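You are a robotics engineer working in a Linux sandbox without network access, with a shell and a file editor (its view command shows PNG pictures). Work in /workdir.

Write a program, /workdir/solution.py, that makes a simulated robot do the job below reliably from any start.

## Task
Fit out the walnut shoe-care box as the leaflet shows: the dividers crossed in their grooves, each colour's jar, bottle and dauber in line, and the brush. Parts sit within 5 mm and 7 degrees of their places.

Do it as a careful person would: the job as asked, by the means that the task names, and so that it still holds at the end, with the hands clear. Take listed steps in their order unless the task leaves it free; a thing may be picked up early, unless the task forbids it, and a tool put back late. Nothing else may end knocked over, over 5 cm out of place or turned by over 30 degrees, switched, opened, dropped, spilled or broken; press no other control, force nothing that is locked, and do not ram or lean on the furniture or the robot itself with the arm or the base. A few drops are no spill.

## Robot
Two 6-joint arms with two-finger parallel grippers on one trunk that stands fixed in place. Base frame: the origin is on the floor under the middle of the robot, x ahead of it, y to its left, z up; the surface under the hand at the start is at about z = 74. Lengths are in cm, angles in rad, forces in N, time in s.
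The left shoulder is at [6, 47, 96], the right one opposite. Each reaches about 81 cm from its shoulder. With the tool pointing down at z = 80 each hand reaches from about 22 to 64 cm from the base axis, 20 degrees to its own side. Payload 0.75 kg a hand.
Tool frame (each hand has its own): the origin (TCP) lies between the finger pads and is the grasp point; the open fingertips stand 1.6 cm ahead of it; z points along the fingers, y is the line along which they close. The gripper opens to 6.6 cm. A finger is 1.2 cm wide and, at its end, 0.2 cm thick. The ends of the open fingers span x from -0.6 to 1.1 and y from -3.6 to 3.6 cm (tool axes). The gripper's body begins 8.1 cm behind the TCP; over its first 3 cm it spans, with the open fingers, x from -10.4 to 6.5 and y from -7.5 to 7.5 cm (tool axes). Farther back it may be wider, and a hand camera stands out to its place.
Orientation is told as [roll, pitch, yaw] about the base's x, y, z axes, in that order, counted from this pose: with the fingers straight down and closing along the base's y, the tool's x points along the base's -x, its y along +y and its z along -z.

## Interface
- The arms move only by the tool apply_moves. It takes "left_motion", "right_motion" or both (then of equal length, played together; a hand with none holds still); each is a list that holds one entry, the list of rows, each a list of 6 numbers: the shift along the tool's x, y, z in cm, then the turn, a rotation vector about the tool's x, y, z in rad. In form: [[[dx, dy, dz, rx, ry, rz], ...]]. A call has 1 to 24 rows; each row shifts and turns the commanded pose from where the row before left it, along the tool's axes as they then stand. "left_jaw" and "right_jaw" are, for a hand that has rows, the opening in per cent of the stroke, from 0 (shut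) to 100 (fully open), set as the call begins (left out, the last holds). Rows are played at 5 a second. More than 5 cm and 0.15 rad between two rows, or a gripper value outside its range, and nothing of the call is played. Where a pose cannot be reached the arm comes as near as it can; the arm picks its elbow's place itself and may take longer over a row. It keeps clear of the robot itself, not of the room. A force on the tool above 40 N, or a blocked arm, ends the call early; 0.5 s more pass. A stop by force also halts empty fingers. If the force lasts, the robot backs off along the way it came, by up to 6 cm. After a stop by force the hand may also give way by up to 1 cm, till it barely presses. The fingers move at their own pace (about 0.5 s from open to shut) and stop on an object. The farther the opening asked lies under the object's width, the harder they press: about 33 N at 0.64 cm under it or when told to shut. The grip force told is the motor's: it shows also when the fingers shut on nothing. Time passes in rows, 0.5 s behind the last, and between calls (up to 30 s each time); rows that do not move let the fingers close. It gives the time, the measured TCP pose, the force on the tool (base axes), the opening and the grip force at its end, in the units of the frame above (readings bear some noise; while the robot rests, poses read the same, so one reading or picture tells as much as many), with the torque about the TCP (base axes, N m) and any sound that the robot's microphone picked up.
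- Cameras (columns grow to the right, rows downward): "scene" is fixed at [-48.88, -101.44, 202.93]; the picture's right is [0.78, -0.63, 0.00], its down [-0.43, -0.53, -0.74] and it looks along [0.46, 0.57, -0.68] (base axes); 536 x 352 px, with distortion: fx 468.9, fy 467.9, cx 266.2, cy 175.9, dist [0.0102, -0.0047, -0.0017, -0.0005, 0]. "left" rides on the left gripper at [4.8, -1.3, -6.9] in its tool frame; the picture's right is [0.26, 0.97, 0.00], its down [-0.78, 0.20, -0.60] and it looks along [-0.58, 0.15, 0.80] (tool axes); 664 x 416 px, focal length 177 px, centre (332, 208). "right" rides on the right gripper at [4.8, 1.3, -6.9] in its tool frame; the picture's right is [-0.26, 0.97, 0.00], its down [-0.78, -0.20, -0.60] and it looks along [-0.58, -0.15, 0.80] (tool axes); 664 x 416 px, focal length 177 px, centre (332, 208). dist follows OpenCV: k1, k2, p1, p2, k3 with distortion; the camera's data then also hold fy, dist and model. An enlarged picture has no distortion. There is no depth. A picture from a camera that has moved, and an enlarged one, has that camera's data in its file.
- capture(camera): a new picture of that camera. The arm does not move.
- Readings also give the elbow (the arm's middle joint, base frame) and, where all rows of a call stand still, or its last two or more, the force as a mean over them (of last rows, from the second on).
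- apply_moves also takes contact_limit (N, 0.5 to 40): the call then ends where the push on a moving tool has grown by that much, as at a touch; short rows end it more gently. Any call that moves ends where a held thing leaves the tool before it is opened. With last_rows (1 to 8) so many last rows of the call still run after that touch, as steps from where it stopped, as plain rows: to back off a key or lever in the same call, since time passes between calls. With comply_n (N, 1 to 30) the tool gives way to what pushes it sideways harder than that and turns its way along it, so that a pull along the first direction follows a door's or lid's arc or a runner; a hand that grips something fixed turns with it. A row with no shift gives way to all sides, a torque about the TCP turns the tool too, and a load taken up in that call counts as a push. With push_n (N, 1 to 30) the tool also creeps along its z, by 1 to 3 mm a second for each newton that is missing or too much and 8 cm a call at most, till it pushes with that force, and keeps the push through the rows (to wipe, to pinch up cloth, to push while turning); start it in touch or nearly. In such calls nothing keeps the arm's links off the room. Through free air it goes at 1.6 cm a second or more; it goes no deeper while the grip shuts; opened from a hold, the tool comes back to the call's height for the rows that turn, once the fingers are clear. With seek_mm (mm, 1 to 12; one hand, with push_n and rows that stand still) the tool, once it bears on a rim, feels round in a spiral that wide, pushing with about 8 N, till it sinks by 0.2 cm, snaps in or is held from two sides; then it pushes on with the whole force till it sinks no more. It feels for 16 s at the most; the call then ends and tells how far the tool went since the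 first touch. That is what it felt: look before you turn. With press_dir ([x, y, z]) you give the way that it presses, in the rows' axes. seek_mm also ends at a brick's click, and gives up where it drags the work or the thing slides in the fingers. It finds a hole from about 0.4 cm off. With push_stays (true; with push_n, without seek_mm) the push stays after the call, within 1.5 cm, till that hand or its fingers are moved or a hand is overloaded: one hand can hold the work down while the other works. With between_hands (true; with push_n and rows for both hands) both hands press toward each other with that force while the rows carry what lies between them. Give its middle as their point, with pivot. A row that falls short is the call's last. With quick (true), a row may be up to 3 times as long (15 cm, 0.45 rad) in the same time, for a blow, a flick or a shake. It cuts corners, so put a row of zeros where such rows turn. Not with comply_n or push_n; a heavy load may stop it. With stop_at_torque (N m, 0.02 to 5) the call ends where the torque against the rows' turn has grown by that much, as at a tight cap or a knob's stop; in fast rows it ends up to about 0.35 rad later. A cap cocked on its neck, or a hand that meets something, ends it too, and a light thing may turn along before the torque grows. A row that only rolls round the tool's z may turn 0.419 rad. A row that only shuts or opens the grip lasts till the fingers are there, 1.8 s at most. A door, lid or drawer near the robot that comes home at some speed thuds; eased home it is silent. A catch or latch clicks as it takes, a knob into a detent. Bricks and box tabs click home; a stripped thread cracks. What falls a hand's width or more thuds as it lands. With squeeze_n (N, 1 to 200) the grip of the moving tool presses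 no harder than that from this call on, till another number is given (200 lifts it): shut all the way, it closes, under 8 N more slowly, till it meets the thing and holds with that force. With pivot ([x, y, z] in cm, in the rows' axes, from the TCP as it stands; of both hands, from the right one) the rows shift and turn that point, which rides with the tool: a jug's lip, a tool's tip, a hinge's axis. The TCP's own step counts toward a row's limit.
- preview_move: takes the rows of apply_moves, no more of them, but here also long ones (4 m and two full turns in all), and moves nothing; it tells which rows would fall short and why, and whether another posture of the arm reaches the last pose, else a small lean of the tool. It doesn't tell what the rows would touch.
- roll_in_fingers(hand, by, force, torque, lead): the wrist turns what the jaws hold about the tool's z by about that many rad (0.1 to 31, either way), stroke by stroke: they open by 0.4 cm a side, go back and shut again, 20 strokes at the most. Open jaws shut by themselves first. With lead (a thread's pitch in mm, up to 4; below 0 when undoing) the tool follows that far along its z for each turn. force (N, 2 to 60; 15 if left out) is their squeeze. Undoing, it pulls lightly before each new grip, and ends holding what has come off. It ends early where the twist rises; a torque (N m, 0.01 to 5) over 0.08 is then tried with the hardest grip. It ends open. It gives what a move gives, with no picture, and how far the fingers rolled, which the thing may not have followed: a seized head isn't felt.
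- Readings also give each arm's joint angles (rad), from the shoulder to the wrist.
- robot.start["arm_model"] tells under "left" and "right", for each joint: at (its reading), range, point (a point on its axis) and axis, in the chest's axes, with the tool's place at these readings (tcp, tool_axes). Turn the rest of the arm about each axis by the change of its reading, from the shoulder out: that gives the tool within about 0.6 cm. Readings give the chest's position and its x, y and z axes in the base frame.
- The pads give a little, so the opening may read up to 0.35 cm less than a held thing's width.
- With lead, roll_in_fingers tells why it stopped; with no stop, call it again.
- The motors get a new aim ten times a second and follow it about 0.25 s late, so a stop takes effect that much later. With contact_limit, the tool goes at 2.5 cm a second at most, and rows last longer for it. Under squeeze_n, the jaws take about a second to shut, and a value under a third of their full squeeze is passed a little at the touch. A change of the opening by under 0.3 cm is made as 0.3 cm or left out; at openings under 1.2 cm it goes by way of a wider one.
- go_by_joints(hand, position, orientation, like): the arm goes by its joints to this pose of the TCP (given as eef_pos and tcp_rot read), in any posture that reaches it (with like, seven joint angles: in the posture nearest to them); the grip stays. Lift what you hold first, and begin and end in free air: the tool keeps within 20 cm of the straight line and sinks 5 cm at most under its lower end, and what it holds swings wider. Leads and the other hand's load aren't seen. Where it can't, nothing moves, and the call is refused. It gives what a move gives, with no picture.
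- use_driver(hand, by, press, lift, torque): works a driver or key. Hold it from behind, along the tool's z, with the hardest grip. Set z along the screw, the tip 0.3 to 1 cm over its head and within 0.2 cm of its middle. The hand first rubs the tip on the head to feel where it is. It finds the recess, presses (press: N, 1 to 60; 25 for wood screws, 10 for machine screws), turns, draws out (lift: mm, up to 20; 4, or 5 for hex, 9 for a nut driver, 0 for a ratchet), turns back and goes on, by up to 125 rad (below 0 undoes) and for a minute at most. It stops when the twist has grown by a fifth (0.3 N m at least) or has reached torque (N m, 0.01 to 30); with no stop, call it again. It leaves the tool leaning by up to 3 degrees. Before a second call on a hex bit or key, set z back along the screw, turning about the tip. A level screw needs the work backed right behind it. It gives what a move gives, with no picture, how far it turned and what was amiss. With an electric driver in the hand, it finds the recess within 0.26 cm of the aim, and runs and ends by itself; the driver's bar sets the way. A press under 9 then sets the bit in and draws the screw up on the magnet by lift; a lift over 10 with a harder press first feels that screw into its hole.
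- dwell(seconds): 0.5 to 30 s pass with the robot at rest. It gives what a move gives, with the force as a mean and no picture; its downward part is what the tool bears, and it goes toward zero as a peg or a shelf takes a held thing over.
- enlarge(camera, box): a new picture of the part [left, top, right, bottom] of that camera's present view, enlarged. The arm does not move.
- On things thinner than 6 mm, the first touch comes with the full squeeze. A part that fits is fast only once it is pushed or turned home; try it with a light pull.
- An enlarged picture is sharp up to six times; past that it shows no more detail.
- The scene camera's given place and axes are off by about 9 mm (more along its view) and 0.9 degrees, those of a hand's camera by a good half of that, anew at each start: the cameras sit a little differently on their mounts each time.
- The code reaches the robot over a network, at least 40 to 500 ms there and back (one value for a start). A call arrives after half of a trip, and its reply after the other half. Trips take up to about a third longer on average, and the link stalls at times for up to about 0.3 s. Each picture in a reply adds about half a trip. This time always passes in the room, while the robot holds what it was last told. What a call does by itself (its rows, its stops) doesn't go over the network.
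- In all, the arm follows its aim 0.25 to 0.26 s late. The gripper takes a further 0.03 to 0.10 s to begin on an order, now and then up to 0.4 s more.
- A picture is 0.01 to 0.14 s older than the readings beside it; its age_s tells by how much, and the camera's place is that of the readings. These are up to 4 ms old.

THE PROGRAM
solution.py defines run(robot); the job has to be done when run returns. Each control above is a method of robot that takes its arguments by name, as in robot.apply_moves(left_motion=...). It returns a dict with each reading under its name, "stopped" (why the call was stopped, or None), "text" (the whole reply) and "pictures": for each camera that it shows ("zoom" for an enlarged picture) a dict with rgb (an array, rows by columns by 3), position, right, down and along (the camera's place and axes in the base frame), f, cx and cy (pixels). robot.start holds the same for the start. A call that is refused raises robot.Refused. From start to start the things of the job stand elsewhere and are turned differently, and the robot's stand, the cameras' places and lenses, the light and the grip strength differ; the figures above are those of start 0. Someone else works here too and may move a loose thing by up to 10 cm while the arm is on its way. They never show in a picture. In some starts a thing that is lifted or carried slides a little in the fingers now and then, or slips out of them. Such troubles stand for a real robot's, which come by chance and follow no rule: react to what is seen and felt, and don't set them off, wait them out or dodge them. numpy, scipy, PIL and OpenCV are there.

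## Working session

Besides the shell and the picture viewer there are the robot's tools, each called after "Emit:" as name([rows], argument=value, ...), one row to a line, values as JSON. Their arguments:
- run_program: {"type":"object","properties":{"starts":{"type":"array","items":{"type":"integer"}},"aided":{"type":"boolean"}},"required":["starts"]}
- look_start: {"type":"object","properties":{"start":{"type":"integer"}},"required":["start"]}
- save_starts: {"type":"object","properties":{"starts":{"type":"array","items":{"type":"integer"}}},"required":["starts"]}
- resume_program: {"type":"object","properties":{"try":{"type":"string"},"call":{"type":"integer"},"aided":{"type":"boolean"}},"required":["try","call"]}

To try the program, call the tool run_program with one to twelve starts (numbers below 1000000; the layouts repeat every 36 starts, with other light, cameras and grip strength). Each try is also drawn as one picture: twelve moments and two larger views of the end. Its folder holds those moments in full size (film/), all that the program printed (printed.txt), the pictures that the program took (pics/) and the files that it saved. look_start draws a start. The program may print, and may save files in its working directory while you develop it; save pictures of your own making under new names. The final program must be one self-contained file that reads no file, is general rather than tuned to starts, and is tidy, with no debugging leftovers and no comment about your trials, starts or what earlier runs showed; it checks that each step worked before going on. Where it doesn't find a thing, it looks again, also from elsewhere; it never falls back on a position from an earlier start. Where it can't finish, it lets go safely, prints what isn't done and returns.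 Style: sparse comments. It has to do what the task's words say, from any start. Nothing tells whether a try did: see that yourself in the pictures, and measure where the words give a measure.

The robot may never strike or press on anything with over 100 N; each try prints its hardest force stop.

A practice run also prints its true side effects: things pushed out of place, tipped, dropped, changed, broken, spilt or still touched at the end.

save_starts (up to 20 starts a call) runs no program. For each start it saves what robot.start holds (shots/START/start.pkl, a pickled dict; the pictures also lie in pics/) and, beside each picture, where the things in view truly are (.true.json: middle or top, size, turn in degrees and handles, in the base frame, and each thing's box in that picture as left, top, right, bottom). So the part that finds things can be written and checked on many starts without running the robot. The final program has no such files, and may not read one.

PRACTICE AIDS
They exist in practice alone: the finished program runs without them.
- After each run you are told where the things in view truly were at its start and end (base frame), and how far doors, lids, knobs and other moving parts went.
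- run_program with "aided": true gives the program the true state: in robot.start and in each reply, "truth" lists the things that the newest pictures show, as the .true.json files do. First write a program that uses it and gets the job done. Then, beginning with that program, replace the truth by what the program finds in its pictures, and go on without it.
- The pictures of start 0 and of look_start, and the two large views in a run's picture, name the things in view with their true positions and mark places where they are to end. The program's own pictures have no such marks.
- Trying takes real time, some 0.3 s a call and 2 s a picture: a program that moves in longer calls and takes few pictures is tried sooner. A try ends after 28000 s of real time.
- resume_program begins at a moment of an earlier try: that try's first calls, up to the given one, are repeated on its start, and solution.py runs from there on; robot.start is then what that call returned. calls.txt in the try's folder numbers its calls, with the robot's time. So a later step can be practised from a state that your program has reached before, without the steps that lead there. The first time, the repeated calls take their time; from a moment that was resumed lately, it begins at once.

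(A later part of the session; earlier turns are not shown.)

```bash
cd /workdir && ls && wc -l src/*.py && cat build.sh && cat dev/hook.py dev/main_exp.py
```

```text
__pycache__
build.sh
dev
pics
runs
shots
solution.py
src
src_019
src_021
start0
view
  107 src/a_geometry.py
  254 src/b_shapes.py
  217 src/c_vision.py
  252 src/d_arm.py
  305 src/e_world.py
  291 src/f_bench.py
  204 src/g_plan.py
  307 src/h_job.py
 1937 total
#!/bin/bash
cd /workdir; cat src/*.py "$@" > solution.py; python3 -m py_compile solution.py


# ---- development hook
import pickle, sys, time, traceback
_log = open('log.txt', 'w')
def print(*a):
    _log.write(' '.join(str(x) for x in a) + '\n'); _log.flush()
class Recorder:
    def __init__(self, robot):
        self.robot, self.start, self.Refused, self.calls = robot, robot.start, robot.Refused, []
        self.truth = {}
        self.keep(robot.start)
    def keep(self, r):
        for i, t in enumerate(r.get('truth', [])): self.truth[t['name']] = t
    def __getattr__(self, name):
        def call(**k):
            r = getattr(self.robot, name)(**k)
            slim = {a: b for a, b in r.items() if a != 'pictures'}
            slim['pictures'] = {c: dict(p, rgb=cv2.imencode('.jpg', p['rgb'], [cv2.IMWRITE_JPEG_QUALITY, 96, cv2.IMWRITE_JPEG_SAMPLING_FACTOR, cv2.IMWRITE_JPEG_SAMPLING_FACTOR_444])[1]) for c, p in r.get('pictures', {}).items()}
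            self.calls.append((name, k, slim)); self.keep(r)
            if r.get('stopped'): print('   STOP', len(self.calls), r['stopped'])
            if name in ('capture', 'enlarge'):
                _pictures[0] += 1; print('   [call %d picture %d]' % (len(self.calls), _pictures[0]))
            return r
        return call
    def save(self, **more):
        pickle.dump(dict(start=self.start, calls=self.calls, fits=_fits, **more), open('rec.pkl', 'wb'))
_plain_fit, _fits = fit, {}
def fit(sights, freedom, blockers=(), coarse=True):
    found = _plain_fit(sights, freedom, blockers, coarse)
    for view, shape, T in sights:
        if hasattr(view, 'number') and view.number > 20:
            U = found.motion @ T
            E = shape.edges(carry(inv(U), view.eye), U[2, :3])
            _fits.setdefault(view.number, []).append(view.project(carry(U, E[:, :3])).astype(np.float32))
    return found
_plain_init, _pictures = Shot.__init__, [0]
def _numbered(self, *a, **k):
    _plain_init(self, *a, **k); self.number = _pictures[0]
Shot.__init__ = _numbered
def run(robot):
    np.set_printoptions(suppress=True, linewidth=200)
    robot = Recorder(robot)
    try:
        Job(robot).run()
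    except Exception:
        print(traceback.format_exc())
    robot.save()
```

```bash
cd /workdir && cat src/a_geometry.py src/b_shapes.py
```

```text
"""Fits out the shoe-care box: dividers, jars, bottles, daubers, brush. Lengths in cm."""
import collections
import functools
import itertools
import math

import cv2
import numpy as np
from scipy.spatial.transform import Rotation

TABLE = 74.0
UP = np.array([0.0, 0.0, 1.0])
DOWN_TOOL = np.diag([-1.0, 1.0, -1.0])
HANDS = ("left", "right")
RNG = np.random.default_rng(0)


# ---------------------------------------------------------------- geometry

def unit(v):
    v = np.asarray(v, float)
    return v / np.maximum(np.linalg.norm(v, axis=-1, keepdims=True), 1e-12)


def turn(w):
    return Rotation.from_rotvec(w).as_matrix()


def turn_of(R):
    return Rotation.from_matrix(R).as_rotvec()


def pose(p=(0, 0, 0), R=None):
    T = np.eye(4)
    T[:3, 3] = p
    if R is not None:
        T[:3, :3] = R
    return T


def planar(x, y, z, yaw):
    return pose((x, y, z), turn([0, 0, yaw]))


def inv(T):
    out = np.zeros_like(T)
    Rt = np.swapaxes(T[..., :3, :3], -1, -2)
    out[..., :3, :3] = Rt
    out[..., :3, 3] = -(Rt @ T[..., :3, 3:])[..., 0]
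    out[..., 3, 3] = 1
    return out


def carry(T, X):
    return np.asarray(X, float) @ np.swapaxes(T[..., :3, :3], -1, -2) + (T[..., None, :3, 3] if T.ndim > 2 else T[:3, 3])


def shifted(T, d):
    out = T.copy()
    out[..., :3, 3] += d
    return out


def backed(T, d):
    return T @ pose((0, 0, -d))


def about(point, w, shift=(0, 0, 0)):
    R = turn(w)
    return pose(np.asarray(point) - R @ point + shift, R)


def gap(A, B):
    """Shift and turn, in base axes, that lead from pose A to pose B."""
    return np.r_[B[:3, 3] - A[:3, 3], turn_of(B[:3, :3] @ A[:3, :3].T)]


def between(A, B, t):
    d = gap(A, B) * t
    return pose(A[:3, 3] + d[:3], turn(d[3:]) @ A[:3, :3])


def heading(v):
    return math.atan2(v[1], v[0])


def tool_pose(p, azimuth, lean=0.0, roll=0.0):
    return pose(p, turn([0, 0, azimuth]) @ turn([0, -lean, 0]) @ DOWN_TOOL @ turn([0, 0, roll]))


class Freedom:
    """Small motions about a centre that a pose is unsure by: shift and turn, one standard deviation a column."""

    def __init__(self, centre, basis):
        self.centre, self.basis = np.asarray(centre, float), basis

    def motion(self, a):
        d = self.basis @ a
        return about(self.centre, d[3:], d[:3])

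    def flow(self, X):
        return np.cross(self.basis[3:].T[None], (X - self.centre)[:, None]) + self.basis[:3].T[None]


def loose(centre, shifts, turns, axes=np.eye(3)):
    sizes = np.r_[np.broadcast_to(shifts, 3), np.broadcast_to(turns, 3)]
    return Freedom(centre, (np.kron(np.eye(2), axes) * sizes)[:, sizes > 0])


# ---------------------------------------------------------------- shapes

COLOURS = ("black", "brown", "red", "blue")
MATERIALS = ("walnut", "felt", "pine", "beech", "white", "finger") + COLOURS + tuple(c + " labelled" for c in COLOURS)


class Shape:
    """Sampled edges for the fitting, and blocks and cylinders for hiding and for clearance."""

    def __init__(self):
        self.rows, self.cones = [], []
        self.blocks, self.cylinders = [], []
        self.table = None

    def bounds(self):
        solids = self.blocks + [((-r, -r, z0), (r, r, z1)) for r, z0, z1 in self.cylinders]
        return np.array([np.min(solids, (0, 1)), np.max(solids, (0, 1))])

    def centre(self):
        return self.bounds.mean(0)

    def extent(self):
        return self.bounds[1] - self.centre

    def edge(self, P, Q, na, nb, material, step=0.35, concave=False):
        P, Q, na, nb = np.array(P, float), np.array(Q, float), unit(na), unit(nb)
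        n = max(1, round(np.linalg.norm(Q - P) / step))
        sign = 1 if concave else -1
        sa, sb = sign * unit(nb - na * (na @ nb)), sign * unit(na - nb * (na @ nb))
        for t in (np.arange(n) + 0.5) / n:
            self.rows.append(np.r_[P + t * (Q - P), na, nb, sa, sb, MATERIALS.index(material)])

    def rim(self, outline, level, normal, material, axes=np.eye(3), step=0.35):
        """Edges between a flat face and its walls; the solid lies left of the outline."""
        for P, Q in zip(outline, outline[1:] + outline[:1]):
            out = np.array([Q[1] - P[1], P[0] - Q[0], 0])
            self.edge(axes @ (*P, level), axes @ (*Q, level), axes @ (0, 0, normal), axes @ out, material, step)

    def corners(self, outline, lo, hi, material, axes=np.eye(3), step=0.35):
        for O, P, Q in zip(outline[-1:] + outline[:-1], outline, outline[1:] + outline[:1]):
            na, nb = np.array([P[1] - O[1], O[0] - P[0], 0]), np.array([Q[1] - P[1], P[0] - Q[0], 0])
            if np.cross(na, nb)[2] > 0:
                self.edge(axes @ (*P, lo), axes @ (*P, hi), axes @ na, axes @ nb, material, step)

    def lathe(self, profile, materials):
        """A turned body from (radius, height) points, listed from the foot to the top."""
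        flat = [unit([z1 - z0, r0 - r1]) for (r0, z0), (r1, z1) in zip(profile, profile[1:])]
        for i, material in enumerate(materials):
            (r0, z0), (r1, z1) = profile[i:i + 2]
            if material is None:
                continue
            if abs(z1 - z0) > 0.25:
                self.cones.append((r0, z0, r1, z1, MATERIALS.index(material)))
            if i and flat[i - 1][0] * flat[i][1] - flat[i - 1][1] * flat[i][0] > 0.1:
                for a in np.linspace(0, 2 * np.pi, int(12 + 14 * r0), endpoint=False):
                    e = np.array([math.cos(a), math.sin(a), 0])
                    na, nb = (e * n[0] + UP * n[1] for n in flat[i - 1:i + 1])
                    self.edge(e * r0 + UP * z0, e * r0 + UP * z0, na, nb, material)

    def edges(self, eye, up):
        """Points, tangents, inward directions and materials of the edges that show from the eye."""
        if self.table is None:
            self.table = np.array(self.rows)
        X, na, nb, sa, sb = (self.table[:, i:i + 3] for i in range(0, 15, 3))
        sight = unit(eye - X)
        fa, fb = (na * sight).sum(1) > 0.02, (nb * sight).sum(1) > 0.02
        lit = (na - nb) @ up
        use_a = fa & (~fb | (lit > 0.55))
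        use_b = fb & (~fa | (lit < -0.55))
        keep = use_a | use_b
        inward = np.where(use_a[:, None], sa, sb)
        parts = [np.c_[X, unit(np.cross(na, nb)), inward, self.table[:, 15]][keep]]
        reach, facing = max(math.hypot(eye[0], eye[1]), 1e-6), heading(eye)
        for r0, z0, r1, z1, material in self.cones:
            slope = (r1 - r0) / (z1 - z0)
            cos = (r0 + slope * (eye[2] - z0)) / reach
            if abs(cos) >= 1:
                continue
            n = max(2, round((z1 - z0) / 0.25))
            z = z0 + (z1 - z0) * (np.arange(n) + 0.5) / n
            for a in (facing + math.acos(cos), facing - math.acos(cos)):
                e = np.array([math.cos(a), math.sin(a), 0])
                rest = np.tile(np.r_[unit(e * slope + UP), -e, material], (n, 1))
                parts.append(np.c_[np.outer(r0 + slope * (z - z0), e) + np.outer(z, UP), rest])
        E = np.concatenate(parts)
        return E[~self.hides(E[:, :3], eye, -0.03)]

    def hides(self, X, eye, grow=0.0):
        d = eye - X
        d = np.where(np.abs(d) < 1e-9, 1e-9, d)
        hidden = np.zeros(len(X), bool)
        for lo, hi in self.blocks:
            t0, t1 = (np.subtract(lo, grow) - X) / d, (np.add(hi, grow) - X) / d
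            near, far = np.minimum(t0, t1).max(1), np.maximum(t0, t1).min(1)
            hidden |= (near < far) & (far > 0) & (near < 1)
        for r, z0, z1 in self.cylinders:
            a, b = (d[:, :2] ** 2).sum(1), (d[:, :2] * X[:, :2]).sum(1)
            root = np.sqrt(np.maximum(b * b - a * ((X[:, :2] ** 2).sum(1) - (r + grow) ** 2), 0))
            t0, t1 = (z0 - grow - X[:, 2]) / d[:, 2], (z1 + grow - X[:, 2]) / d[:, 2]
            near = np.maximum((-b - root) / a, np.minimum(t0, t1))
            far = np.minimum((-b + root) / a, np.maximum(t0, t1))
            hidden |= (near < far) & (far > 0) & (near < 1)
        return hidden

    def distance(self, X):
        best = np.full(X.shape[:-1], 99.0)
        for lo, hi in self.blocks:
            d = np.maximum(np.subtract(lo, X), X - hi)
            best = np.minimum(best, np.linalg.norm(np.maximum(d, 0), axis=-1) + np.minimum(d.max(-1), 0))
        if self.cylinders:
            radius = np.hypot(X[..., 0], X[..., 1])
            for r, z0, z1 in self.cylinders:
                a, b = radius - r, np.maximum(z0 - X[..., 2], X[..., 2] - z1)
                best = np.minimum(best, np.hypot(np.maximum(a, 0), np.maximum(b, 0)) + np.minimum(np.maximum(a, b), 0))
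        return best


def rectangle(x0, x1, y0, y1):
    return [(x0, y0), (x1, y0), (x1, y1), (x0, y1)]


# The box's frame: x towards the rail with the holes, y away from the brush bay, z from the table.
RIM, FLOOR = 4.4, 1.0
COLUMNS = (11.45, 5.65, -0.15, -5.95)
GROOVES = (8.55, 2.75, -3.05)
CROSS = (-1.1, 2.75)
JAR_ROW, BOTTLE_ROW, HOLE_ROW, BAY = -4.0, 1.8, 6.2, -11.85


def box_shape():
    s = Shape()
    outer, bay = rectangle(-7.6, 7.6, -15.05, 15.05), rectangle(-7.0, 7.0, -14.25, -9.45)
    g, x = 0.36, CROSS[0]
    well = [(-6.6, -8.55), (x - g, -8.55), (x - g, -8.95), (x + g, -8.95), (x + g, -8.55), (4.4, -8.55)]
    for y in GROOVES[::-1]:
        well += [(4.4, y - g), (4.8, y - g), (4.8, y + g), (4.4, y + g)]
    well += [(4.4, 14.05), (x + g, 14.05), (x + g, 14.45), (x - g, 14.45), (x - g, 14.05), (-6.6, 14.05)]
    for y in GROOVES:
        well += [(-6.6, y + g), (-7.0, y + g), (-7.0, y - g), (-6.6, y - g)]
    holes = [[(HOLE_ROW + 0.66 * math.cos(a), y - 0.66 * math.sin(a)) for a in np.arange(16) * np.pi / 8] for y in COLUMNS]
    for outline in [outer, well[::-1], bay[::-1]] + holes:
        s.rim(outline, RIM, 1, "walnut", step=0.3)
    s.corners(outer, 1.0, RIM, "walnut")
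    for outline in (rectangle(-6.6, 4.4, -8.55, 14.05), rectangle(-7.0, 4.4, -14.25, -9.45)):
        for P, Q in zip(outline, outline[1:] + outline[:1]):
            s.edge((*P, 1.06), (*Q, 1.06), UP, (P[1] - Q[1], Q[0] - P[0], 0), "felt", 0.4, concave=True)
    s.blocks = [((-7.6, -15.05, 0), (7.6, 15.05, FLOOR)), ((-7.6, -15.05, 0), (7.6, -14.25, RIM)),
                ((-7.6, -15.05, 0), (-7.0, 15.05, RIM)), ((7.0, -15.05, 0), (7.6, 15.05, RIM)),
                ((-7.0, 14.45, 0), (7.0, 15.05, RIM)), ((-7.0, -9.45, 0), (7.0, -8.95, RIM)),
                ((4.8, -9.0, 0), (7.0, 14.5, RIM))]
    for y in COLUMNS:
        s.blocks += [((-7.0, y - 2.54, 0), (-6.6, y + 2.54, RIM)), ((4.4, y - 2.54, 0), (4.8, y + 2.54, RIM))]
    for x in (JAR_ROW, BOTTLE_ROW):
        s.blocks += [((x - 2.54, 14.05, 0), (x + 2.54, 14.45, RIM)), ((x - 2.54, -8.95, 0), (x + 2.54, -8.55, RIM))]
    return s


def divider_shape(long):
    s = Shape()
    half = 11.65 if long else 5.85
    outline = [(-half, 0)]
    if not long:
        outline += [(-0.36, 0), (-0.36, 1.75), (0.36, 1.75), (0.36, 0)]
    outline += [(half, 0), (half, 3.4)]
    if long:
        for x in (5.8, 0, -5.8):
            outline += [(x + 0.36, 3.4), (x + 0.36, 1.65), (x - 0.36, 1.65), (x - 0.36, 3.4)]
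    outline += [(-half, 3.4)]
    axes = np.array([[1.0, 0, 0], [0, 0, -1], [0, 1, 0]])
    s.rim(outline, 0.3, 1, "pine", axes, 0.25)
    s.rim(outline, -0.3, -1, "pine", axes, 0.25)
    s.corners(outline, -0.3, 0.3, "pine", axes, 0.1)
    if long:
        s.blocks = [((-half, -0.3, 0), (half, 0.3, 1.65))]
        s.blocks += [((a, -0.3, 0), (b, 0.3, 3.4)) for a, b in ((-half, -6.16), (-5.44, -0.36), (0.36, 5.44), (6.16, half))]
    else:
        s.blocks = [((-half, -0.3, 1.75), (half, 0.3, 3.4)), ((-half, -0.3, 0), (-0.36, 0.3, 3.4)), ((0.36, -0.3, 0), (half, 0.3, 3.4))]
    return s


def jar_shape(colour):
    s = Shape()
    s.lathe([(0, 0), (2.1, 0), (2.3, 0.25), (2.3, 3.35), (2.05, 3.7), (2.05, 5.3), (0, 5.3)],
            [colour + " labelled"] * 3 + [colour] * 3)
    s.cylinders = [(2.28, 0.2, 3.35), (2.04, 0, 5.3)]
    return s


def bottle_shape(colour):
    s = Shape()
    s.lathe([(0, 0), (2.05, 0), (2.25, 0.25), (2.25, 5.0), (1.75, 5.85), (1.15, 6.35), (1.15, 8.4), (0, 8.4)],
            [colour + " labelled"] * 3 + [colour] * 2 + ["white"] * 2)
    s.cylinders = [(2.23, 0.2, 5.0), (1.73, 0, 5.85), (1.14, 0, 8.4)]
    return s


def dauber_shape(colour):
    s = Shape()
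    s.lathe([(0, 0), (0.55, 0), (0.55, 7.3), (0.62, 8.1), (1.08, 8.9), (1.08, 9.7), (0.7, 10.4), (0, 10.4)],
            [colour, colour, None, colour, colour, colour, colour])
    s.cylinders = [(0.54, 0, 10.4), (1.06, 8.9, 9.7), (0.69, 8.3, 10.4)]
    return s


def brush_shape():
    s = Shape()
    outline = [(cx + 1.4 * math.cos(a), cy + 1.4 * math.sin(a))
               for k, (cx, cy) in enumerate(((5.0, 0.55), (-5.0, 0.55), (-5.0, -0.55), (5.0, -0.55)))
               for a in (k + np.arange(4) / 3) * np.pi / 2]
    s.rim(outline, 4.9, 1, "beech")
    s.rim(outline, 3.1, -1, "beech")
    s.corners(outline, 3.1, 4.9, "beech")
    s.blocks = [((-5.0, -1.94, 3.1), (5.0, 1.94, 4.9)), ((-6.38, -0.55, 3.1), (6.38, 0.55, 4.9)), ((-5.9, -1.5, 0), (5.9, 1.5, 4.9))]
    return s


# The fingers' middle lies beside the TCP by PAD along the tool's x; their ends are TIP ahead of it.
PAD, TIP = 0.25, 1.6


def finger_shape(side, opening):
    s = Shape()
    ring = [[np.array([PAD + x, side * (opening / 2 + y), TIP - d]) for x, y in
             ((0.5 + 0.227 * d, 0.02 + 0.088 * d), (0.5 + 0.227 * d, 0.1 + 0.389 * d),
              (-0.5 - 0.326 * d, 0.1 + 0.389 * d), (-0.5 - 0.326 * d, 0.02 + 0.088 * d))] for d in (0, 3)]
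    normals = [unit(side * np.cross(ring[1][i] - ring[0][i], ring[0][(i + 1) % 4] - ring[0][i])) for i in range(4)]
    for i in range(4):
        s.edge(ring[0][i], ring[1][i], normals[i - 1], normals[i], "finger", 0.15)
        s.edge(ring[0][i], ring[0][(i + 1) % 4], normals[i], UP, "finger", 0.06)
    return s


def finger_hull(side, opening):
    points = [(PAD + sx * w, side * (opening / 2 + y), z) for sx in (-1, 1)
              for w, ys, z in ((0.6, (-0.07, 0.2), TIP + 0.08), (2.3, (0.3, 2.75), -3.5), (2.5, (0.3, 3.3), -5.0)) for y in ys]
    return np.array(points + [(1.0, side * (opening / 2 + 9), -6.0), (-3.0, side * (opening / 2 + 0.3), -8.0)])


def gripper_balls(side, opening):
    """Rows of x, y, z and radius in the tool's frame."""
    balls = [(4.9, -1.3 * side, -7.9, 1.9), (3.5, -1.0 * side, -10.0, 1.6), (-5, 0, -10.8, 2.8), (-8, 0, -10.8, 2.8),
             (0, 0, -9.6, 2.6), (0, 0, -14, 4), (0, 0, -19, 4), (-5, 0, -15, 3)]
    for sign in (1, -1):
        balls += [(0, sign * (opening / 2 + 2.6), -6, 2.3), (0, sign * 5.2, -9.6, 2.6)]
        for d in (0.05, 0.8, 1.7, 2.8, 4.0, 5.2):
            r = 0.05 + 0.15 * d
            for x in np.linspace(r - 0.5 - 0.326 * d, 0.5 + 0.227 * d - r, 2 if d < 1 else 3):
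                balls.append((PAD + x, sign * (opening / 2 + 0.06 + 0.239 * d), TIP - d, r))
    return np.array(balls)
```

```bash
cd /workdir && cat src/d_arm.py src/e_world.py
```

```text
# ---------------------------------------------------------------- arms

JOINTS = [0, 1, 3, 4, 5, 6]
LINK_TO_TOOL = np.array([[0.0, 0, 1], [0, 1, 0], [-1, 0, 0]])
STRAIGHTEST = 0.25
OPEN = 6.6


def spin(axis, angle):
    R = np.zeros(np.shape(angle) + (3, 3))
    i, j = (axis + 1) % 3, (axis + 2) % 3
    R[..., axis, axis] = 1
    R[..., i, i] = R[..., j, j] = np.cos(angle)
    R[..., j, i] = np.sin(angle)
    R[..., i, j] = -np.sin(angle)
    return R


class Linkage:
    """Closed-form kinematics in the angles waist, shoulder, elbow bend, forearm roll, wrist pitch, roll."""

    def __init__(self, model, chest):
        points = carry(chest, np.array(model["point"])[JOINTS])
        tool = chest @ pose(model["tcp"], Rotation.from_matrix(np.array(model["tool_axes"]).T).as_matrix())
        self.shoulder = points[1]
        self.upper, self.fore = np.linalg.norm(points[2] - points[1]), np.linalg.norm(points[4] - points[2])
        self.hand = np.linalg.norm(tool[:3, 3] - points[4])
        c, _ = self.solve(tool)
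        fore = spin(2, c[0]) @ spin(1, c[1] + c[2])
        axes = [UP, fore[:, 1], fore[:, 1], fore[:, 0], (fore @ spin(0, c[3]))[:, 1], tool[:3, 2]]
        self.sign = np.sign((np.array(model["axis"])[JOINTS] @ chest[:3, :3].T * axes).sum(1))
        self.zero = c - self.sign * np.array(model["at"])[JOINTS]
        self.low, self.high = np.sort(np.array(model["range"])[JOINTS].T * self.sign + self.zero, axis=0)

    def forward(self, c):
        c = np.asarray(c, float)
        upper = spin(2, c[..., 0]) @ spin(1, c[..., 1])
        fore = upper @ spin(1, c[..., 2])
        hand = fore @ spin(0, c[..., 3]) @ spin(1, c[..., 4]) @ spin(0, c[..., 5])
        T = np.zeros(c.shape[:-1] + (4, 4))
        T[..., :3, :3], T[..., 3, 3] = hand @ LINK_TO_TOOL, 1
        T[..., :3, 3] = self.shoulder + self.upper * upper[..., 0] + self.fore * fore[..., 0] + self.hand * hand[..., 0]
        return T

    def solve(self, T):
        """The angles for a pose, and by how much the arm falls short of it."""
        w = T[..., :3, 3] - self.hand * T[..., :3, 2] - self.shoulder
        radius, reach = np.hypot(w[..., 0], w[..., 1]), np.linalg.norm(w, axis=-1)
        a, b = self.upper, self.fore
        bend = np.arccos(np.clip((reach ** 2 - a * a - b * b) / (2 * a * b), -1, math.cos(STRAIGHTEST)))
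        short = np.maximum(reach - np.sqrt(a * a + b * b + 2 * a * b * np.cos(bend)), 0)
        waist = np.arctan2(w[..., 1], w[..., 0])
        lift = -np.arctan2(w[..., 2], radius) - np.arctan2(b * np.sin(bend), a + b * np.cos(bend))
        M = np.swapaxes(spin(2, waist) @ spin(1, lift + bend), -1, -2) @ T[..., :3, :3] @ LINK_TO_TOOL.T
        return np.stack([waist, lift, bend, np.arctan2(M[..., 1, 0], -M[..., 2, 0]),
                         np.arccos(np.clip(M[..., 0, 0], -1, 1)), np.arctan2(M[..., 0, 1], M[..., 0, 2])], -1), short


def picture_pose(picture):
    axes = np.array([picture["right"], picture["down"], picture["along"]]).T
    return pose(picture["position"], Rotation.from_matrix(axes).as_matrix())


class Mishap(Exception):
    """A step didn't work as planned."""


class Stopped(Mishap):
    """A move ended early."""


class BoxMoved(Mishap):
    """A picture doesn't show the box where it should."""


class Arm:
    """One arm: its calibration, and moves that allow for the friction in its joints."""

    def __init__(self, robot, hand):
        self.robot, self.hand = robot, hand
        start = robot.start
        self.links = Linkage(start["arm_model"][hand], pose(start["chest position"], np.array(start["chest axes"]).T))
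        self.side = np.sign(self.links.shoulder[1])
        self.error = np.zeros(12)  # joint offsets, the fingers' shift, the camera's turn
        self.band = np.array([1.4, 23, 5, 1.5, 4, 2]) / 1000  # half of what each joint's friction swallows
        self.lessons = 0
        self.cast = np.ones(3)
        self.level = 150.0
        self.jaw, self.held, self.grips = OPEN, None, None
        self.note(start)
        self.command = self.links.forward(self.now + self.lead(self.now, np.zeros(6)))
        self.mount = inv(self.reading) @ picture_pose(start["pictures"][hand])

    def note(self, reply):
        self.reply = reply
        R = Rotation.from_euler("xyz", reply[self.hand + "_tcp_rot"]).as_matrix() @ DOWN_TOOL
        self.reading = pose(reply[self.hand + "_eef_pos"], R)
        self.opening = reply[self.hand + "_opening"]

    def true_pose(self, c, error=None):
        error = self.error if error is None else error
        return self.links.forward(c + error[:6]) @ pose(error[6:9])

    def camera(self, c, error=None):
        error = self.error if error is None else error
        return self.true_pose(c, error) @ about((PAD, 0, TIP), error[9:]) @ self.mount

    def angles(self, T):
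        c, short = self.links.solve(T @ pose(-self.error[6:9]))
        return c - self.error[:6], short

    @property
    def now(self):
        return self.links.solve(self.reading)[0]

    @property
    def tool(self):
        return self.true_pose(self.now)

    @property
    def load(self):
        """The pose of the held part."""
        return self.tool @ inv(self.held[1])

    @property
    def balls(self):
        """The gripper and what it holds, in the tool's frame."""
        balls = gripper_balls(self.side, max(self.opening, self.jaw))
        if self.held:
            part, grasp = self.held
            balls = np.vstack([balls, np.c_[carry(inv(grasp), part.kind.balls[:, :3]), part.kind.balls[:, 3]]])
        return balls

    def strain(self, T):
        """How awkward poses are for this arm; infinite where it can't take them."""
        c, short = self.angles(T)
        margin = np.minimum(c - self.links.low, self.links.high - c).min(-1)
        bend, pitch = c[..., 2], c[..., 4]
        fair = (short < 1e-6) & (margin > 0.01) & (bend > STRAIGHTEST + 0.02) & (pitch > 0.17) & (np.abs(c[..., 3]) < 2.1)
        cost = 8 * np.maximum(0.95 - bend, 0) ** 2 + 6 * np.maximum(0.7 - pitch, 0) ** 2 + np.maximum(bend - 2, 0) ** 2
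        cost += 0.3 * c[..., 3] ** 2 + 0.04 * c[..., 5] ** 2
        cost += 150 * np.maximum(0.055 - margin, 0) + 50 * np.maximum(0.38 - bend, 0) + 50 * np.maximum(0.32 - pitch, 0)
        return np.where(fair, cost, np.inf)

    def lead(self, c, way):
        """How far the command has to run ahead. The shoulder's friction in lifting grows with the arm's reach."""
        reach = self.links.upper * math.cos(c[1]) + self.links.fore * math.cos(c[1] + c[2])
        lead = way * self.band
        lead[1] = (way[1] - 1) * self.band[1] * max(0.3, (reach - 12) / 42)
        return lead

    def learn(self, miss, way):
        """The commanded pose can't be read: what a free move missed by corrects its estimate, and that of the friction."""
        miss = np.clip(miss, -0.02, 0.02) * (way != 0)
        gain = np.maximum((0.3, 0.5, 0.35, 0.2, 0.2, 0.2), 0.6 / (1 + 0.3 * self.lessons))
        rate = np.full(6, 0.05)
        gain[1], rate[1] = (gain[1], 0) if way[1] > 0 else (0.08, 0.2)
        self.command = self.links.forward(self.links.solve(self.command)[0] - gain * miss)
        self.band = np.clip(self.band + rate * way * miss, 0, (0.005, 0.04, 0.012, 0.006, 0.008, 0.006))
        self.lessons += 1

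    def play(self, poses, **options):
        """Sends commanded poses, one a row."""
        for first in range(0, len(poses), 24):
            rows, before = [], self.command
            for T in poses[first:first + 24]:
                step = inv(before) @ T
                rows.append(np.r_[step[:3, 3], turn_of(step[:3, :3])].tolist())
                before = T
            orders = {self.hand + "_motion": [rows], self.hand + "_jaw": float(np.clip(self.jaw / OPEN * 100, 0, 100))}
            self.note(self.robot.apply_moves(**orders, **options))
            self.command = before
            if self.reply["stopped"]:
                self.command, self.lessons = self.reading, 0
                raise Stopped(self.reply["stopped"])
            if self.held and self.opening < self.grips.width - 0.45:
                raise Stopped("the part has left the fingers")

    def drive(self, commands):
        """Sends commanded angles, one set a row, with rows between where a step is too long."""
        poses, before = [], self.command
        for T in self.links.forward(commands):
            d = gap(before, T)
            parts = math.ceil(max(np.linalg.norm(d[:3]) / 4.8, np.linalg.norm(d[3:]) / 0.145, 1e-9))
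            poses += [between(before, T, (k + 1) / parts) for k in range(parts)]
            before = T
        self.play(poses)

    def track(self, rows):
        """Moves through angles, one set a row, and gives the way that each joint turned last."""
        commands, anchor, way = [], rows[0], np.zeros(6)
        for c in rows[1:]:
            turned = np.abs(c - anchor) > 0.001
            way, anchor = np.where(turned, np.sign(c - anchor), way), np.where(turned, c, anchor)
            commands.append(c + self.lead(c, way))
        self.drive(commands + commands[-1:])
        return way

    def follow(self, path, pace=4.0, free=True):
        path = np.vstack([self.now, path])
        steps = np.diff(path, axis=0)
        lengths = np.maximum(np.linalg.norm(np.diff(self.links.forward(path)[:, :3, 3], axis=0), axis=1),
                             np.maximum(28 * np.linalg.norm(steps, axis=1), 1e-6))
        along, marks = np.r_[0, np.cumsum(lengths)], [0.0]
        while marks[-1] < along[-1]:
            marks.append(marks[-1] + min(pace, 0.3 * pace + 0.7 * marks[-1], 0.15 * pace + 0.45 * (along[-1] - marks[-1])))
        way = self.track(np.array([np.interp(marks, along, joint) for joint in path.T]).T)
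        if free:
            self.learn(path[-1] - self.now, way)

    def nimble(self, c, point):
        """Angles that shift a point of the tool by 1 cm in x and in y, or turn it about the vertical, by waist and wrist alone."""
        here = self.true_pose(c) @ pose(point)
        slopes = np.array([gap(here, self.true_pose(c + 1e-4 * e) @ pose(point)) for e in np.eye(6)]).T / 1e-4
        weights = np.array([1, 1, 0.1, 1, 1, 8])[:, None]
        light = slopes * weights * (1, 0, 0, 1, 1, 1)
        return (np.linalg.solve(light.T @ light + 0.3 * np.eye(6), light.T) * weights.T)[:, [0, 1, 5]]

    def glide(self, T, pace=2.0, free=True):
        """Moves the tool along a straight line to a true pose."""
        here = self.tool
        count = 1 + int(np.linalg.norm(T[:3, 3] - here[:3, 3]) / 1.5)
        self.follow(self.angles(np.array([between(here, T, (k + 1) / count) for k in range(count)]))[0], pace, free)

    def settle(self, T, point, across=0.1, tries=3):
        """Trims the level place of a point of the tool, and its heading, without turning the heavy joints back."""
        for _ in range(tries):
            d = gap(self.tool @ pose(point), T @ pose(point))
            if math.hypot(d[0], d[1]) < across and abs(d[5]) < 0.008:
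                return
            self.follow([self.now + self.nimble(self.now, point) @ d[[0, 1, 5]]])

    def height(self, T, point):
        return (carry(self.tool, point) - carry(T, point))[2]

    def descend(self, T, point, across=0.1):
        """Comes down to a pose in two steps, so that the friction is known for the last."""
        for _ in range(2):
            for rest in (0.45, 0.05, 0.0):
                if self.height(T, point) > rest + 0.15:
                    self.glide(shifted(T, rest * UP), 1.0)
            self.settle(T, point, across)
            if self.height(T, point) > -0.25:
                return
            self.glide(shifted(T, 1.0 * UP), 1.0)
        self.glide(T, 1.0)

    def grip(self, width):
        self.jaw = width
        self.play([self.command] * 2)


# ---------------------------------------------------------------- what is where

CONTACT = np.array([PAD, 0, 0.9])
HALF_TURN = planar(0, 0, 0, np.pi)


def ring(radius, z, n=6):
    return [(radius * math.cos(a), radius * math.sin(a), z) for a in np.arange(n) * 2 * np.pi / n]


def grid(*axes):
    return list(itertools.product(*axes))


def block(*size):
    s = Shape()
    s.blocks = [((-size[0] / 2, -size[1] / 2, 0), (size[0] / 2, size[1] / 2, size[2]))]
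    return s


class Rest:
    """A way to lie, with its middle over the origin, and by how much its tilt is unsure."""

    def __init__(self, kind, roll, pitch, height):
        R = turn([0, pitch, 0]) @ turn([roll, 0, 0])
        upright = roll == pitch == 0
        lowest = ((kind.balls[:, :3] - kind.middle) @ R[2] - kind.balls[:, 3]).min()
        self.T = pose((0, 0, height - lowest), R) @ pose(-kind.middle)
        self.probes = kind.probes if upright else kind.bulk
        self.boxed = height >= FLOOR
        self.tilt = 0.15 if (roll + abs(pitch)) % (np.pi / 2) or height == RIM else 0.0 if upright else 0.04
        self.yaws = [0] if upright and kind.round else np.arange(0, np.pi * (2 - upright), (0.8 if upright else 1.4) / kind.size.max())


class Grips:
    """Grasps that close on one width, as tool poses in the part's frame, and how awkward each is.

    A way is x and z of the spot, the tool's cant about x, its lean, and how far its tips pass the spot."""

    def __init__(self, shape, width, ways, steepest=np.pi):
        ways = np.array(ways)
        poses = np.array([pose((x, 0, z), turn([cant, 0, 0])) @ tool_pose((0, 0, 0), 0, lean) @ pose((-PAD, 0, past - TIP))
                          for x, z, cant, lean, past in ways])
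        balls = np.vstack([gripper_balls(side, width) for side in (1, -1)])
        clear = (shape.distance(carry(poses, balls[:, :3])) - 1.25 * balls[:, 3])[:, balls[:, 3] > 0.4].min(1) > -0.2
        x, _, cant, lean, _ = ways[clear].T
        skew = np.abs(np.sin(2 * cant))
        self.width, self.poses, self.slant = width, poses[clear], 0.25 + skew.max() / 2
        self.awkward = 0.04 * x * x + 0.5 * (lean < -0.1) + 3 * (lean > steepest) + 3 * (skew > 0.1) + 2 * skew


class Kind:
    """A sort of part. Probes are (material, weight, points): inside it, or with a weight below 0 beside it.

    The probes fit a part that stands, the bulk fits it any way up. The grips seat it; the spare ones only pass it on."""

    def __init__(self, name, shape, probes, bulk, size, grips, spare, base=0.0, rack=None, sure=1.3):
        self.name, self.shape, self.probes, self.bulk, self.size = name, shape, probes, bulk, np.array(size)
        self.grips, self.spare, self.rack, self.sure = Grips(shape, *grips), Grips(shape, *spare), rack, sure
        self.round, self.flat = size[0] == size[1], size[1] < 1
        self.middle = np.array([0, 0, size[2] / 2])
        r = size[1] / 2
        self.balls = np.array([(x, 0, z, r) for x in np.linspace(r - size[0] / 2, size[0] / 2 - r, 1 if self.round else 9)
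                               for z in np.linspace(r, size[2] - r, 4 if self.round else 2)])
        self.turns = np.array([planar(0, 0, 0, a) for a in np.arange(0, 2 * np.pi, np.pi / (12 if self.round else 1))])
        tilts = grid([0], (0, 0.5, 1.0, np.pi / 2)) if self.round else grid((0, 0.75, np.pi / 2), (0, -3 / size[0], 3 / size[0]))
        self.rests = [Rest(self, 0, 0, base)] + [Rest(self, roll, pitch, height) for roll, pitch in tilts for height in (0, FLOOR, RIM)]


LEANS = np.radians(np.r_[-64:-40:4, -40:40:8, 40:65:4])
SIDELONG = np.radians([-120, -105, -90, -75, -60, 60, 75, 90, 105, 120])
ACROSS = grid((-np.pi / 2, np.pi / 2), np.radians(np.arange(-40, 41, 10)))
BOX = box_shape()
BOX_PROBES = [("felt", 0.3, grid((-3.5, -1, 1.5), (-5, 0, 5, 10), [1]) + grid((-4, 0, 4), [-11.9], [1])),
              ("walnut", 0.7, grid((-7.1, 5.2, 7.1), np.arange(-8, 15, 3.1), [4]) + grid((-5, -1, 3), (-14.6, -9, 14.6), [4])),
              ("walnut", -0.3, grid((-9.5, 9.5), (-10, 0, 10), [4.5]) + grid((-4, 4), (-17, 17), [4.5]))]


def divider(long):
    half = 11.65 if long else 5.85
    xs = [x for x in np.arange(0.7 - half, half - 0.5, (half - 0.7) / (7 if long else 4)) if not long or abs((x + 2.9) % 5.8 - 2.9) > 0.6]
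    ends = (-half - 1, half + 1)
    probes = [("pine top", 1, grid(xs, [0], [3.4])), ("pine top", -0.8, grid(xs, (-0.9, 0.9), [3.4])), ("pine top", -0.2, grid(ends, [0], [3.4]))]
    bulk = [("pine", 1, grid(xs, [0], (0.7, 2.7))), ("pine", -0.6, grid(xs, [0], (-0.9, 4.3))), ("pine", -0.3, grid(ends, [0], (0.7, 2.7)))]
    grips = 0.6, grid((-8.7, -2.9, 2.9, 8.7) if long else (-2.9, 2.9), [2.75], [0], LEANS, [0.7])
    spare = 3.4, [(x, 1.7, cant, lean, 0.2 - abs(math.tan(lean)) / 2) for x in (-3.5, 3.5) for cant, lean in ACROSS]
    return Kind("long divider" if long else "short divider", divider_shape(long), probes, bulk, (2 * half, 0.6, 3.4), grips, spare,
                0.8, block(1.3 * half, 2.0, 2.0), 1.2)


def jar(c):
    probes = [(c + " top", 0.7, ring(1.5, 5.3) + ring(0.6, 5.3, 3)), (c + " top", -0.7, ring(3, 5.3)), (c, 0.3, ring(1.2, 3.8))]
    bulk = [(c, 0.8, ring(1.3, 3.8) + ring(1.3, 4.8)), (c, 0.2, ring(1.3, 0.5)), (c, -0.7, ring(3.3, 4.6) + ring(1, 6.7))]
    grips, spare = (4.1, grid([0], [4.75], [0], LEANS, [0.7])), (4.6, grid([0], [1.3], [0], SIDELONG, [0.7]))
    return Kind(c + " jar", jar_shape(c), probes, bulk, (4.6, 4.6, 5.3), grips, spare)


def bottle(c):
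    probes = [("white top", 0.6, ring(0.7, 8.4)), ("white top", -0.6, ring(1.9, 8.4)), (c, 0.6, ring(1.8, 4.8)), (c, -0.3, ring(3.8, 4))]
    bulk = [("white", 0.4, ring(0.5, 7.7)), ("white", -0.3, ring(2.1, 7.7)), (c, 0.7, ring(1.2, 5.0) + ring(1.2, 0.5, 3)), (c, -0.4, ring(3.5, 5))]
    grips, spare = (2.3, grid([0], [7.45], [0], LEANS, [0.7])), (4.5, grid([0], [3.0], [0], SIDELONG, [0.7]))
    return Kind(c + " bottle", bottle_shape(c), probes, bulk, (4.5, 4.5, 8.4), grips, spare, sure=1.25)


def dauber(c):
    probes = [(c, 0.7, ring(0.6, 9.6)), (c, 0.4, grid([0], [0], (4.4, 5.2, 6, 6.8))), (c, -1, ring(1.7, 5.2) + ring(2, 9.6))]
    bulk = [(c, 0.5, ring(0.5, 9.3)), (c, 0.6, grid([0], [0], np.arange(1, 8))), (c, -1, ring(1.6, 2) + ring(1.6, 5) + ring(2.1, 9.3))]
    grips, spare = (2.1, grid([0], [9.3], [0], LEANS, [0.7]), 0.66), (1.1, grid([0], (2.2, 5.4), [0], SIDELONG, [0.5]))
    return Kind(c + " dauber", dauber_shape(c), probes, bulk, (2.2, 2.2, 10.4), grips, spare, 0.6, block(4.2, 4.2, 3.0), 1.0)


def brush():
    xs = np.linspace(-5.2, 5.2, 6)
    beside = grid((-4, 0, 4), (-2.9, 2.9), [4.8]) + grid((-7.4, 7.4), (-0.8, 0.8), [4.8])
    probes = [("beech top", 1, grid(xs, (-1, 1), [4.8])), ("beech top", -0.8, beside)]
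    bulk = [("beech", 0.7, grid(xs, (-1, 1), [4.1])), ("black", 0.3, grid(xs, [0], [1.4])), ("beech", -0.6, beside + grid(xs, [0], [6.2]))]
    spots = -2.5, 0, 2.5
    grips = 4.0, grid(spots, [4.25], [0], LEANS, [0.7]) + grid(spots, [3.95], (-0.55, -0.35, 0.35, 0.55), LEANS, [0.7])
    spare = 5.0, [(x, 2.5, cant, lean, 0.7) for x in (-3, 3) for cant, lean in ACROSS]
    return Kind("brush", brush_shape(), probes, bulk, (12.8, 4.0, 5.0), grips, spare)


LONG, SHORT, BRUSH = divider(True), divider(False), brush()
JARS, BOTTLES, DAUBERS = ([make(c) for c in COLOURS] for make in (jar, bottle, dauber))


class Shot(View):
    """A hand camera's picture; its pose follows the arm's calibration."""

    def __init__(self, arm, picture, angles, opening):
        covers = [finger_hull(side, opening) for side in (1, -1)]
        super().__init__(picture, arm.mount, 1, covers)
        colour = table_colour(self.rgb / np.float32(arm.cast), self.free, 0.07)
        if colour is not None:
            arm.level = 0.3 * arm.level + 0.7 * colour.mean()
        self.rgb *= np.float32(TABLE_COLOUR.mean() / (arm.level * arm.cast))
        self.arm, self.angles = arm, angles
        self.refresh()

    def refresh(self):
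        self.camera, self.tool = self.arm.camera(self.angles), self.arm.true_pose(self.angles)


def learn_camera(arm, takes):
    """Finds the camera's colour cast, and its place beside the fingers, from (picture, angles, opening)."""
    mount = arm.mount
    views = [View(p, mount, 1, [finger_hull(side, opening) for side in (1, -1)]) for p, _, opening in takes]
    colours = [c for c in (table_colour(v.rgb, v.free, 0.3) for v in views) if c is not None] or [TABLE_COLOUR]
    arm.cast = np.median([c / c.mean() for c in colours], 0) * TABLE_COLOUR.mean() / TABLE_COLOUR
    arm.level = np.median([c.mean() for c in colours])
    gain = TABLE_COLOUR.mean() / (arm.level * arm.cast)
    sights = [(View(p, mount, gain), finger_shape(side, opening), np.eye(4)) for p, _, opening in takes[:5] for side in (1, -1)]
    found = max((fit(sights, loose((0, 0, 0), (0.4, 0.4, 0.8), 0, mount[:3, :3])) for _ in range(2)), key=lambda f: f.score)
    arm.mount = inv(found.motion) @ mount if found.score > 0.4 else mount


class Calibration:
    """A Kalman filter over both arms' errors and the box's place, fed by every picture of the box."""

    ARM = [0.02, 0.012, 0.012, 0.04, 0.03, 0.04, 0.08, 0.08, 0.1, 0.009, 0.009, 0.009]
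    JITTER = np.array([0.5, 0.6, 0.8, 2.0, 2.0, 1.5]) / 1000

    def __init__(self, arms):
        self.arms = arms
        self.place = np.zeros(3)
        self.covariance = np.diag(np.r_[self.ARM, self.ARM, 1, 1, 1] ** 2)

    @property
    def box(self):
        return planar(self.place[0], self.place[1], TABLE, self.place[2])

    def put_box(self, T, shift=1.2, yaw=0.06):
        self.place = np.array([T[0, 3], T[1, 3], heading(T[:3, 0])])
        self.covariance[24:] = self.covariance[:, 24:] = 0
        self.unsettle(shift, yaw)

    def unsettle(self, shift, yaw):
        self.covariance[24:, 24:] += np.diag([shift, shift, yaw]) ** 2

    def expect(self, shot):
        """How the box seems to move in a shot with each unknown, and with the joints' play."""
        shot.refresh()
        centre, first = shot.tool[:3, 3], 12 * self.arms.index(shot.arm)
        slopes = np.zeros((6, 27))
        for k in range(12):
            D = shot.camera @ inv(shot.arm.camera(shot.angles, shot.arm.error + 1e-4 * np.eye(12)[k]))
            slopes[:, first + k] = np.r_[carry(D, centre) - centre, turn_of(D[:3, :3])] / 1e-4
        slopes[0, 24] = slopes[1, 25] = 1
        slopes[:, 26] = np.r_[np.cross(UP, centre - self.box[:3, 3]), UP]
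        play = slopes[:, first:first + 6] * self.JITTER
        return centre, slopes, play @ play.T + np.diag([0.03] * 3 + [0.0015] * 3) ** 2

    def freedom(self, shot):
        centre, slopes, noise = self.expect(shot)
        return Freedom(centre, np.linalg.cholesky(slopes @ self.covariance @ slopes.T + 4 * noise))

    def update(self, shot, freedom, found):
        centre, slopes, noise = self.expect(shot)
        seen = np.r_[carry(found.motion, centre) - centre, turn_of(found.motion[:3, :3])]
        evidence = np.linalg.inv(found.information - 0.999 * np.eye(6))
        S = slopes @ self.covariance @ slopes.T + noise + 6 * freedom.basis @ evidence @ freedom.basis.T
        S = S * max(1, seen @ np.linalg.solve(S, seen) / 16)
        gain = self.covariance @ slopes.T @ np.linalg.inv(S)
        change = gain @ seen
        self.covariance = self.covariance - gain @ S @ gain.T
        for k, arm in enumerate(self.arms):
            arm.error = arm.error + change[12 * k:12 * k + 12]
        self.place = self.place + change[24:]
        shot.refresh()


class Chart:
    """Several views, laid over level planes, in which parts are sought by their probes."""

    def __init__(self, views, low=(18, -62), high=(86, 62), cell=0.3):
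        self.views, self.cell = views, cell
        xs, ys = (np.arange(a, b, cell) for a, b in zip(low, high))
        self.floor = np.stack(np.meshgrid(xs, ys, [TABLE], indexing="ij"), -1)[:, :, 0].astype(np.float32)
        self.steep, self.maps = [], {}
        for view in views:
            v, u = np.indices(view.free.shape, np.float32)
            ray = np.stack([(u - view.centre[0]) / view.f, (v - view.centre[1]) / view.f, np.ones_like(u)], -1)
            self.steep.append(np.uint8(view.free * np.maximum(unit(ray) @ -view.camera[2, :3], 0) ** 3))

    def lay(self, view, image, z):
        """A view's image, laid over the level z."""
        plane = np.array([(0, self.cell, 0), (self.cell, 0, 0), self.floor[0, 0] + z * UP - view.eye]).T
        lens = np.array([(view.f, 0, view.centre[0]), (0, view.f, view.centre[1]), (0, 0, 1)])
        flags = cv2.INTER_LINEAR | cv2.WARP_INVERSE_MAP
        return cv2.warpPerspective(image, lens @ view.camera[:3, :3].T @ plane, self.floor.shape[1::-1], flags=flags) / np.float32(255)

    def layers(self, material, z):
        """From each view, the material's likeness over the level z, and the weight that it has there."""
        for view, steep in zip(self.views, self.steep):
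            over = view.eye[2] - TABLE - z
            if over > 2:
                yield self.lay(view, view.likeness(material), z), self.lay(view, steep, z) * np.float32(900 / over ** 2)

    def map(self, material, z):
        z = round(z * 2.5) / 2.5
        if (material, z) not in self.maps:
            total, weights = np.zeros(self.floor.shape[:2], np.float32), 0.03
            for likeness, weight in self.layers(material, z):
                total, weights = total + likeness * weight, weights + weight
            self.maps[material, z] = total / weights
        return self.maps[material, z]

    def peaks(self, probes, rest, yaws, count, allowed=True):
        """The likeliest poses of a thing that rests as given, turned by any of the yaws."""
        best, which = np.full(self.floor.shape[:2], -9, np.float32), np.zeros(self.floor.shape[:2])
        rows, cols = best.shape
        for yaw in yaws:
            score = np.zeros_like(best)
            for material, weight, points in probes:
                for x, y, z in carry(planar(0, 0, 0, yaw) @ rest, points):
                    i, j = round(x / self.cell), round(y / self.cell)
                    if z > 0 and abs(i) < rows and abs(j) < cols:
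                        part = self.map(material, z)[max(i, 0):rows + min(i, 0), max(j, 0):cols + min(j, 0)]
                        score[max(-i, 0):rows + min(-i, 0), max(-j, 0):cols + min(-j, 0)] += np.float32(weight / len(points)) * part
            which[score > best] = yaw
            best = np.maximum(best, score)
        best = np.where(allowed, best, np.float32(-9))
        cv2.rectangle(best, (0, 0), (cols - 1, rows - 1), -9, int(6 / self.cell))
        found = []
        for _ in range(count):
            i, j = np.unravel_index(best.argmax(), best.shape)
            found.append((float(best[i, j]), planar(*self.floor[i, j], which[i, j]) @ rest))
            cv2.circle(best, (int(j), int(i)), int(2 / self.cell), -9, -1)
        return found


class Ground:
    """The bare table, and how high the unknown things on it can be: no view passes through them."""

    def __init__(self, chart, box):
        self.floor, self.cell, self.front = chart.floor, chart.cell, None
        self.bare = cv2.distanceTransform((chart.map("table", 0) > 0.6).astype(np.uint8), cv2.DIST_L2, 3) * self.cell
        self.relief, solid = np.zeros(self.bare.shape, np.float32), self.floor[..., 0] > box[0, 3] - 18
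        for z in np.arange(0, 13, 1.6):
            solid &= sum((weight > 0.1) * likeness ** 2 for likeness, weight in chart.layers("table", z)) < 0.7
            self.relief[solid] = z + 1.6
        self.relief = cv2.morphologyEx(self.relief, cv2.MORPH_OPEN, np.ones((9, 9)))
        leaflet = (self.floor[..., 0] - box[0, 3] - 19) / 0.55
        self.relief = np.clip(np.maximum(self.relief, leaflet), 0, 28).astype(np.float32)

    def explain(self, things):
        self.front = min(T[0, 3] for _, T in things)
        for shape, T in things:
            X = carry(inv(T), self.floor)
            self.relief[(np.abs(X - shape.centre)[..., :2] < shape.extent[:2] + 2.5).all(-1)] = 0
        self.relief = cv2.dilate(self.relief, np.ones((7, 7)))

    def cells(self, X):
        return tuple(np.clip(np.rint((X[:, :2] - self.floor[0, 0, :2]) / self.cell), 0, np.array(self.bare.shape) - 1).astype(int).T)

    def bears(self, poses, balls):
        """Tells for each pose whether bare table lies under the balls, no nearer to its edge than the parts stood."""
        X = carry(poses, balls[:, :3])
        bare = self.bare[self.cells(X.reshape(-1, 3))].reshape(len(poses), -1)
        return ((bare > 0.7 * balls[:, 3]) & (X[..., 0] > self.front - 1)).all(1)

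    def height(self, X):
        return self.relief[self.cells(X)]
```

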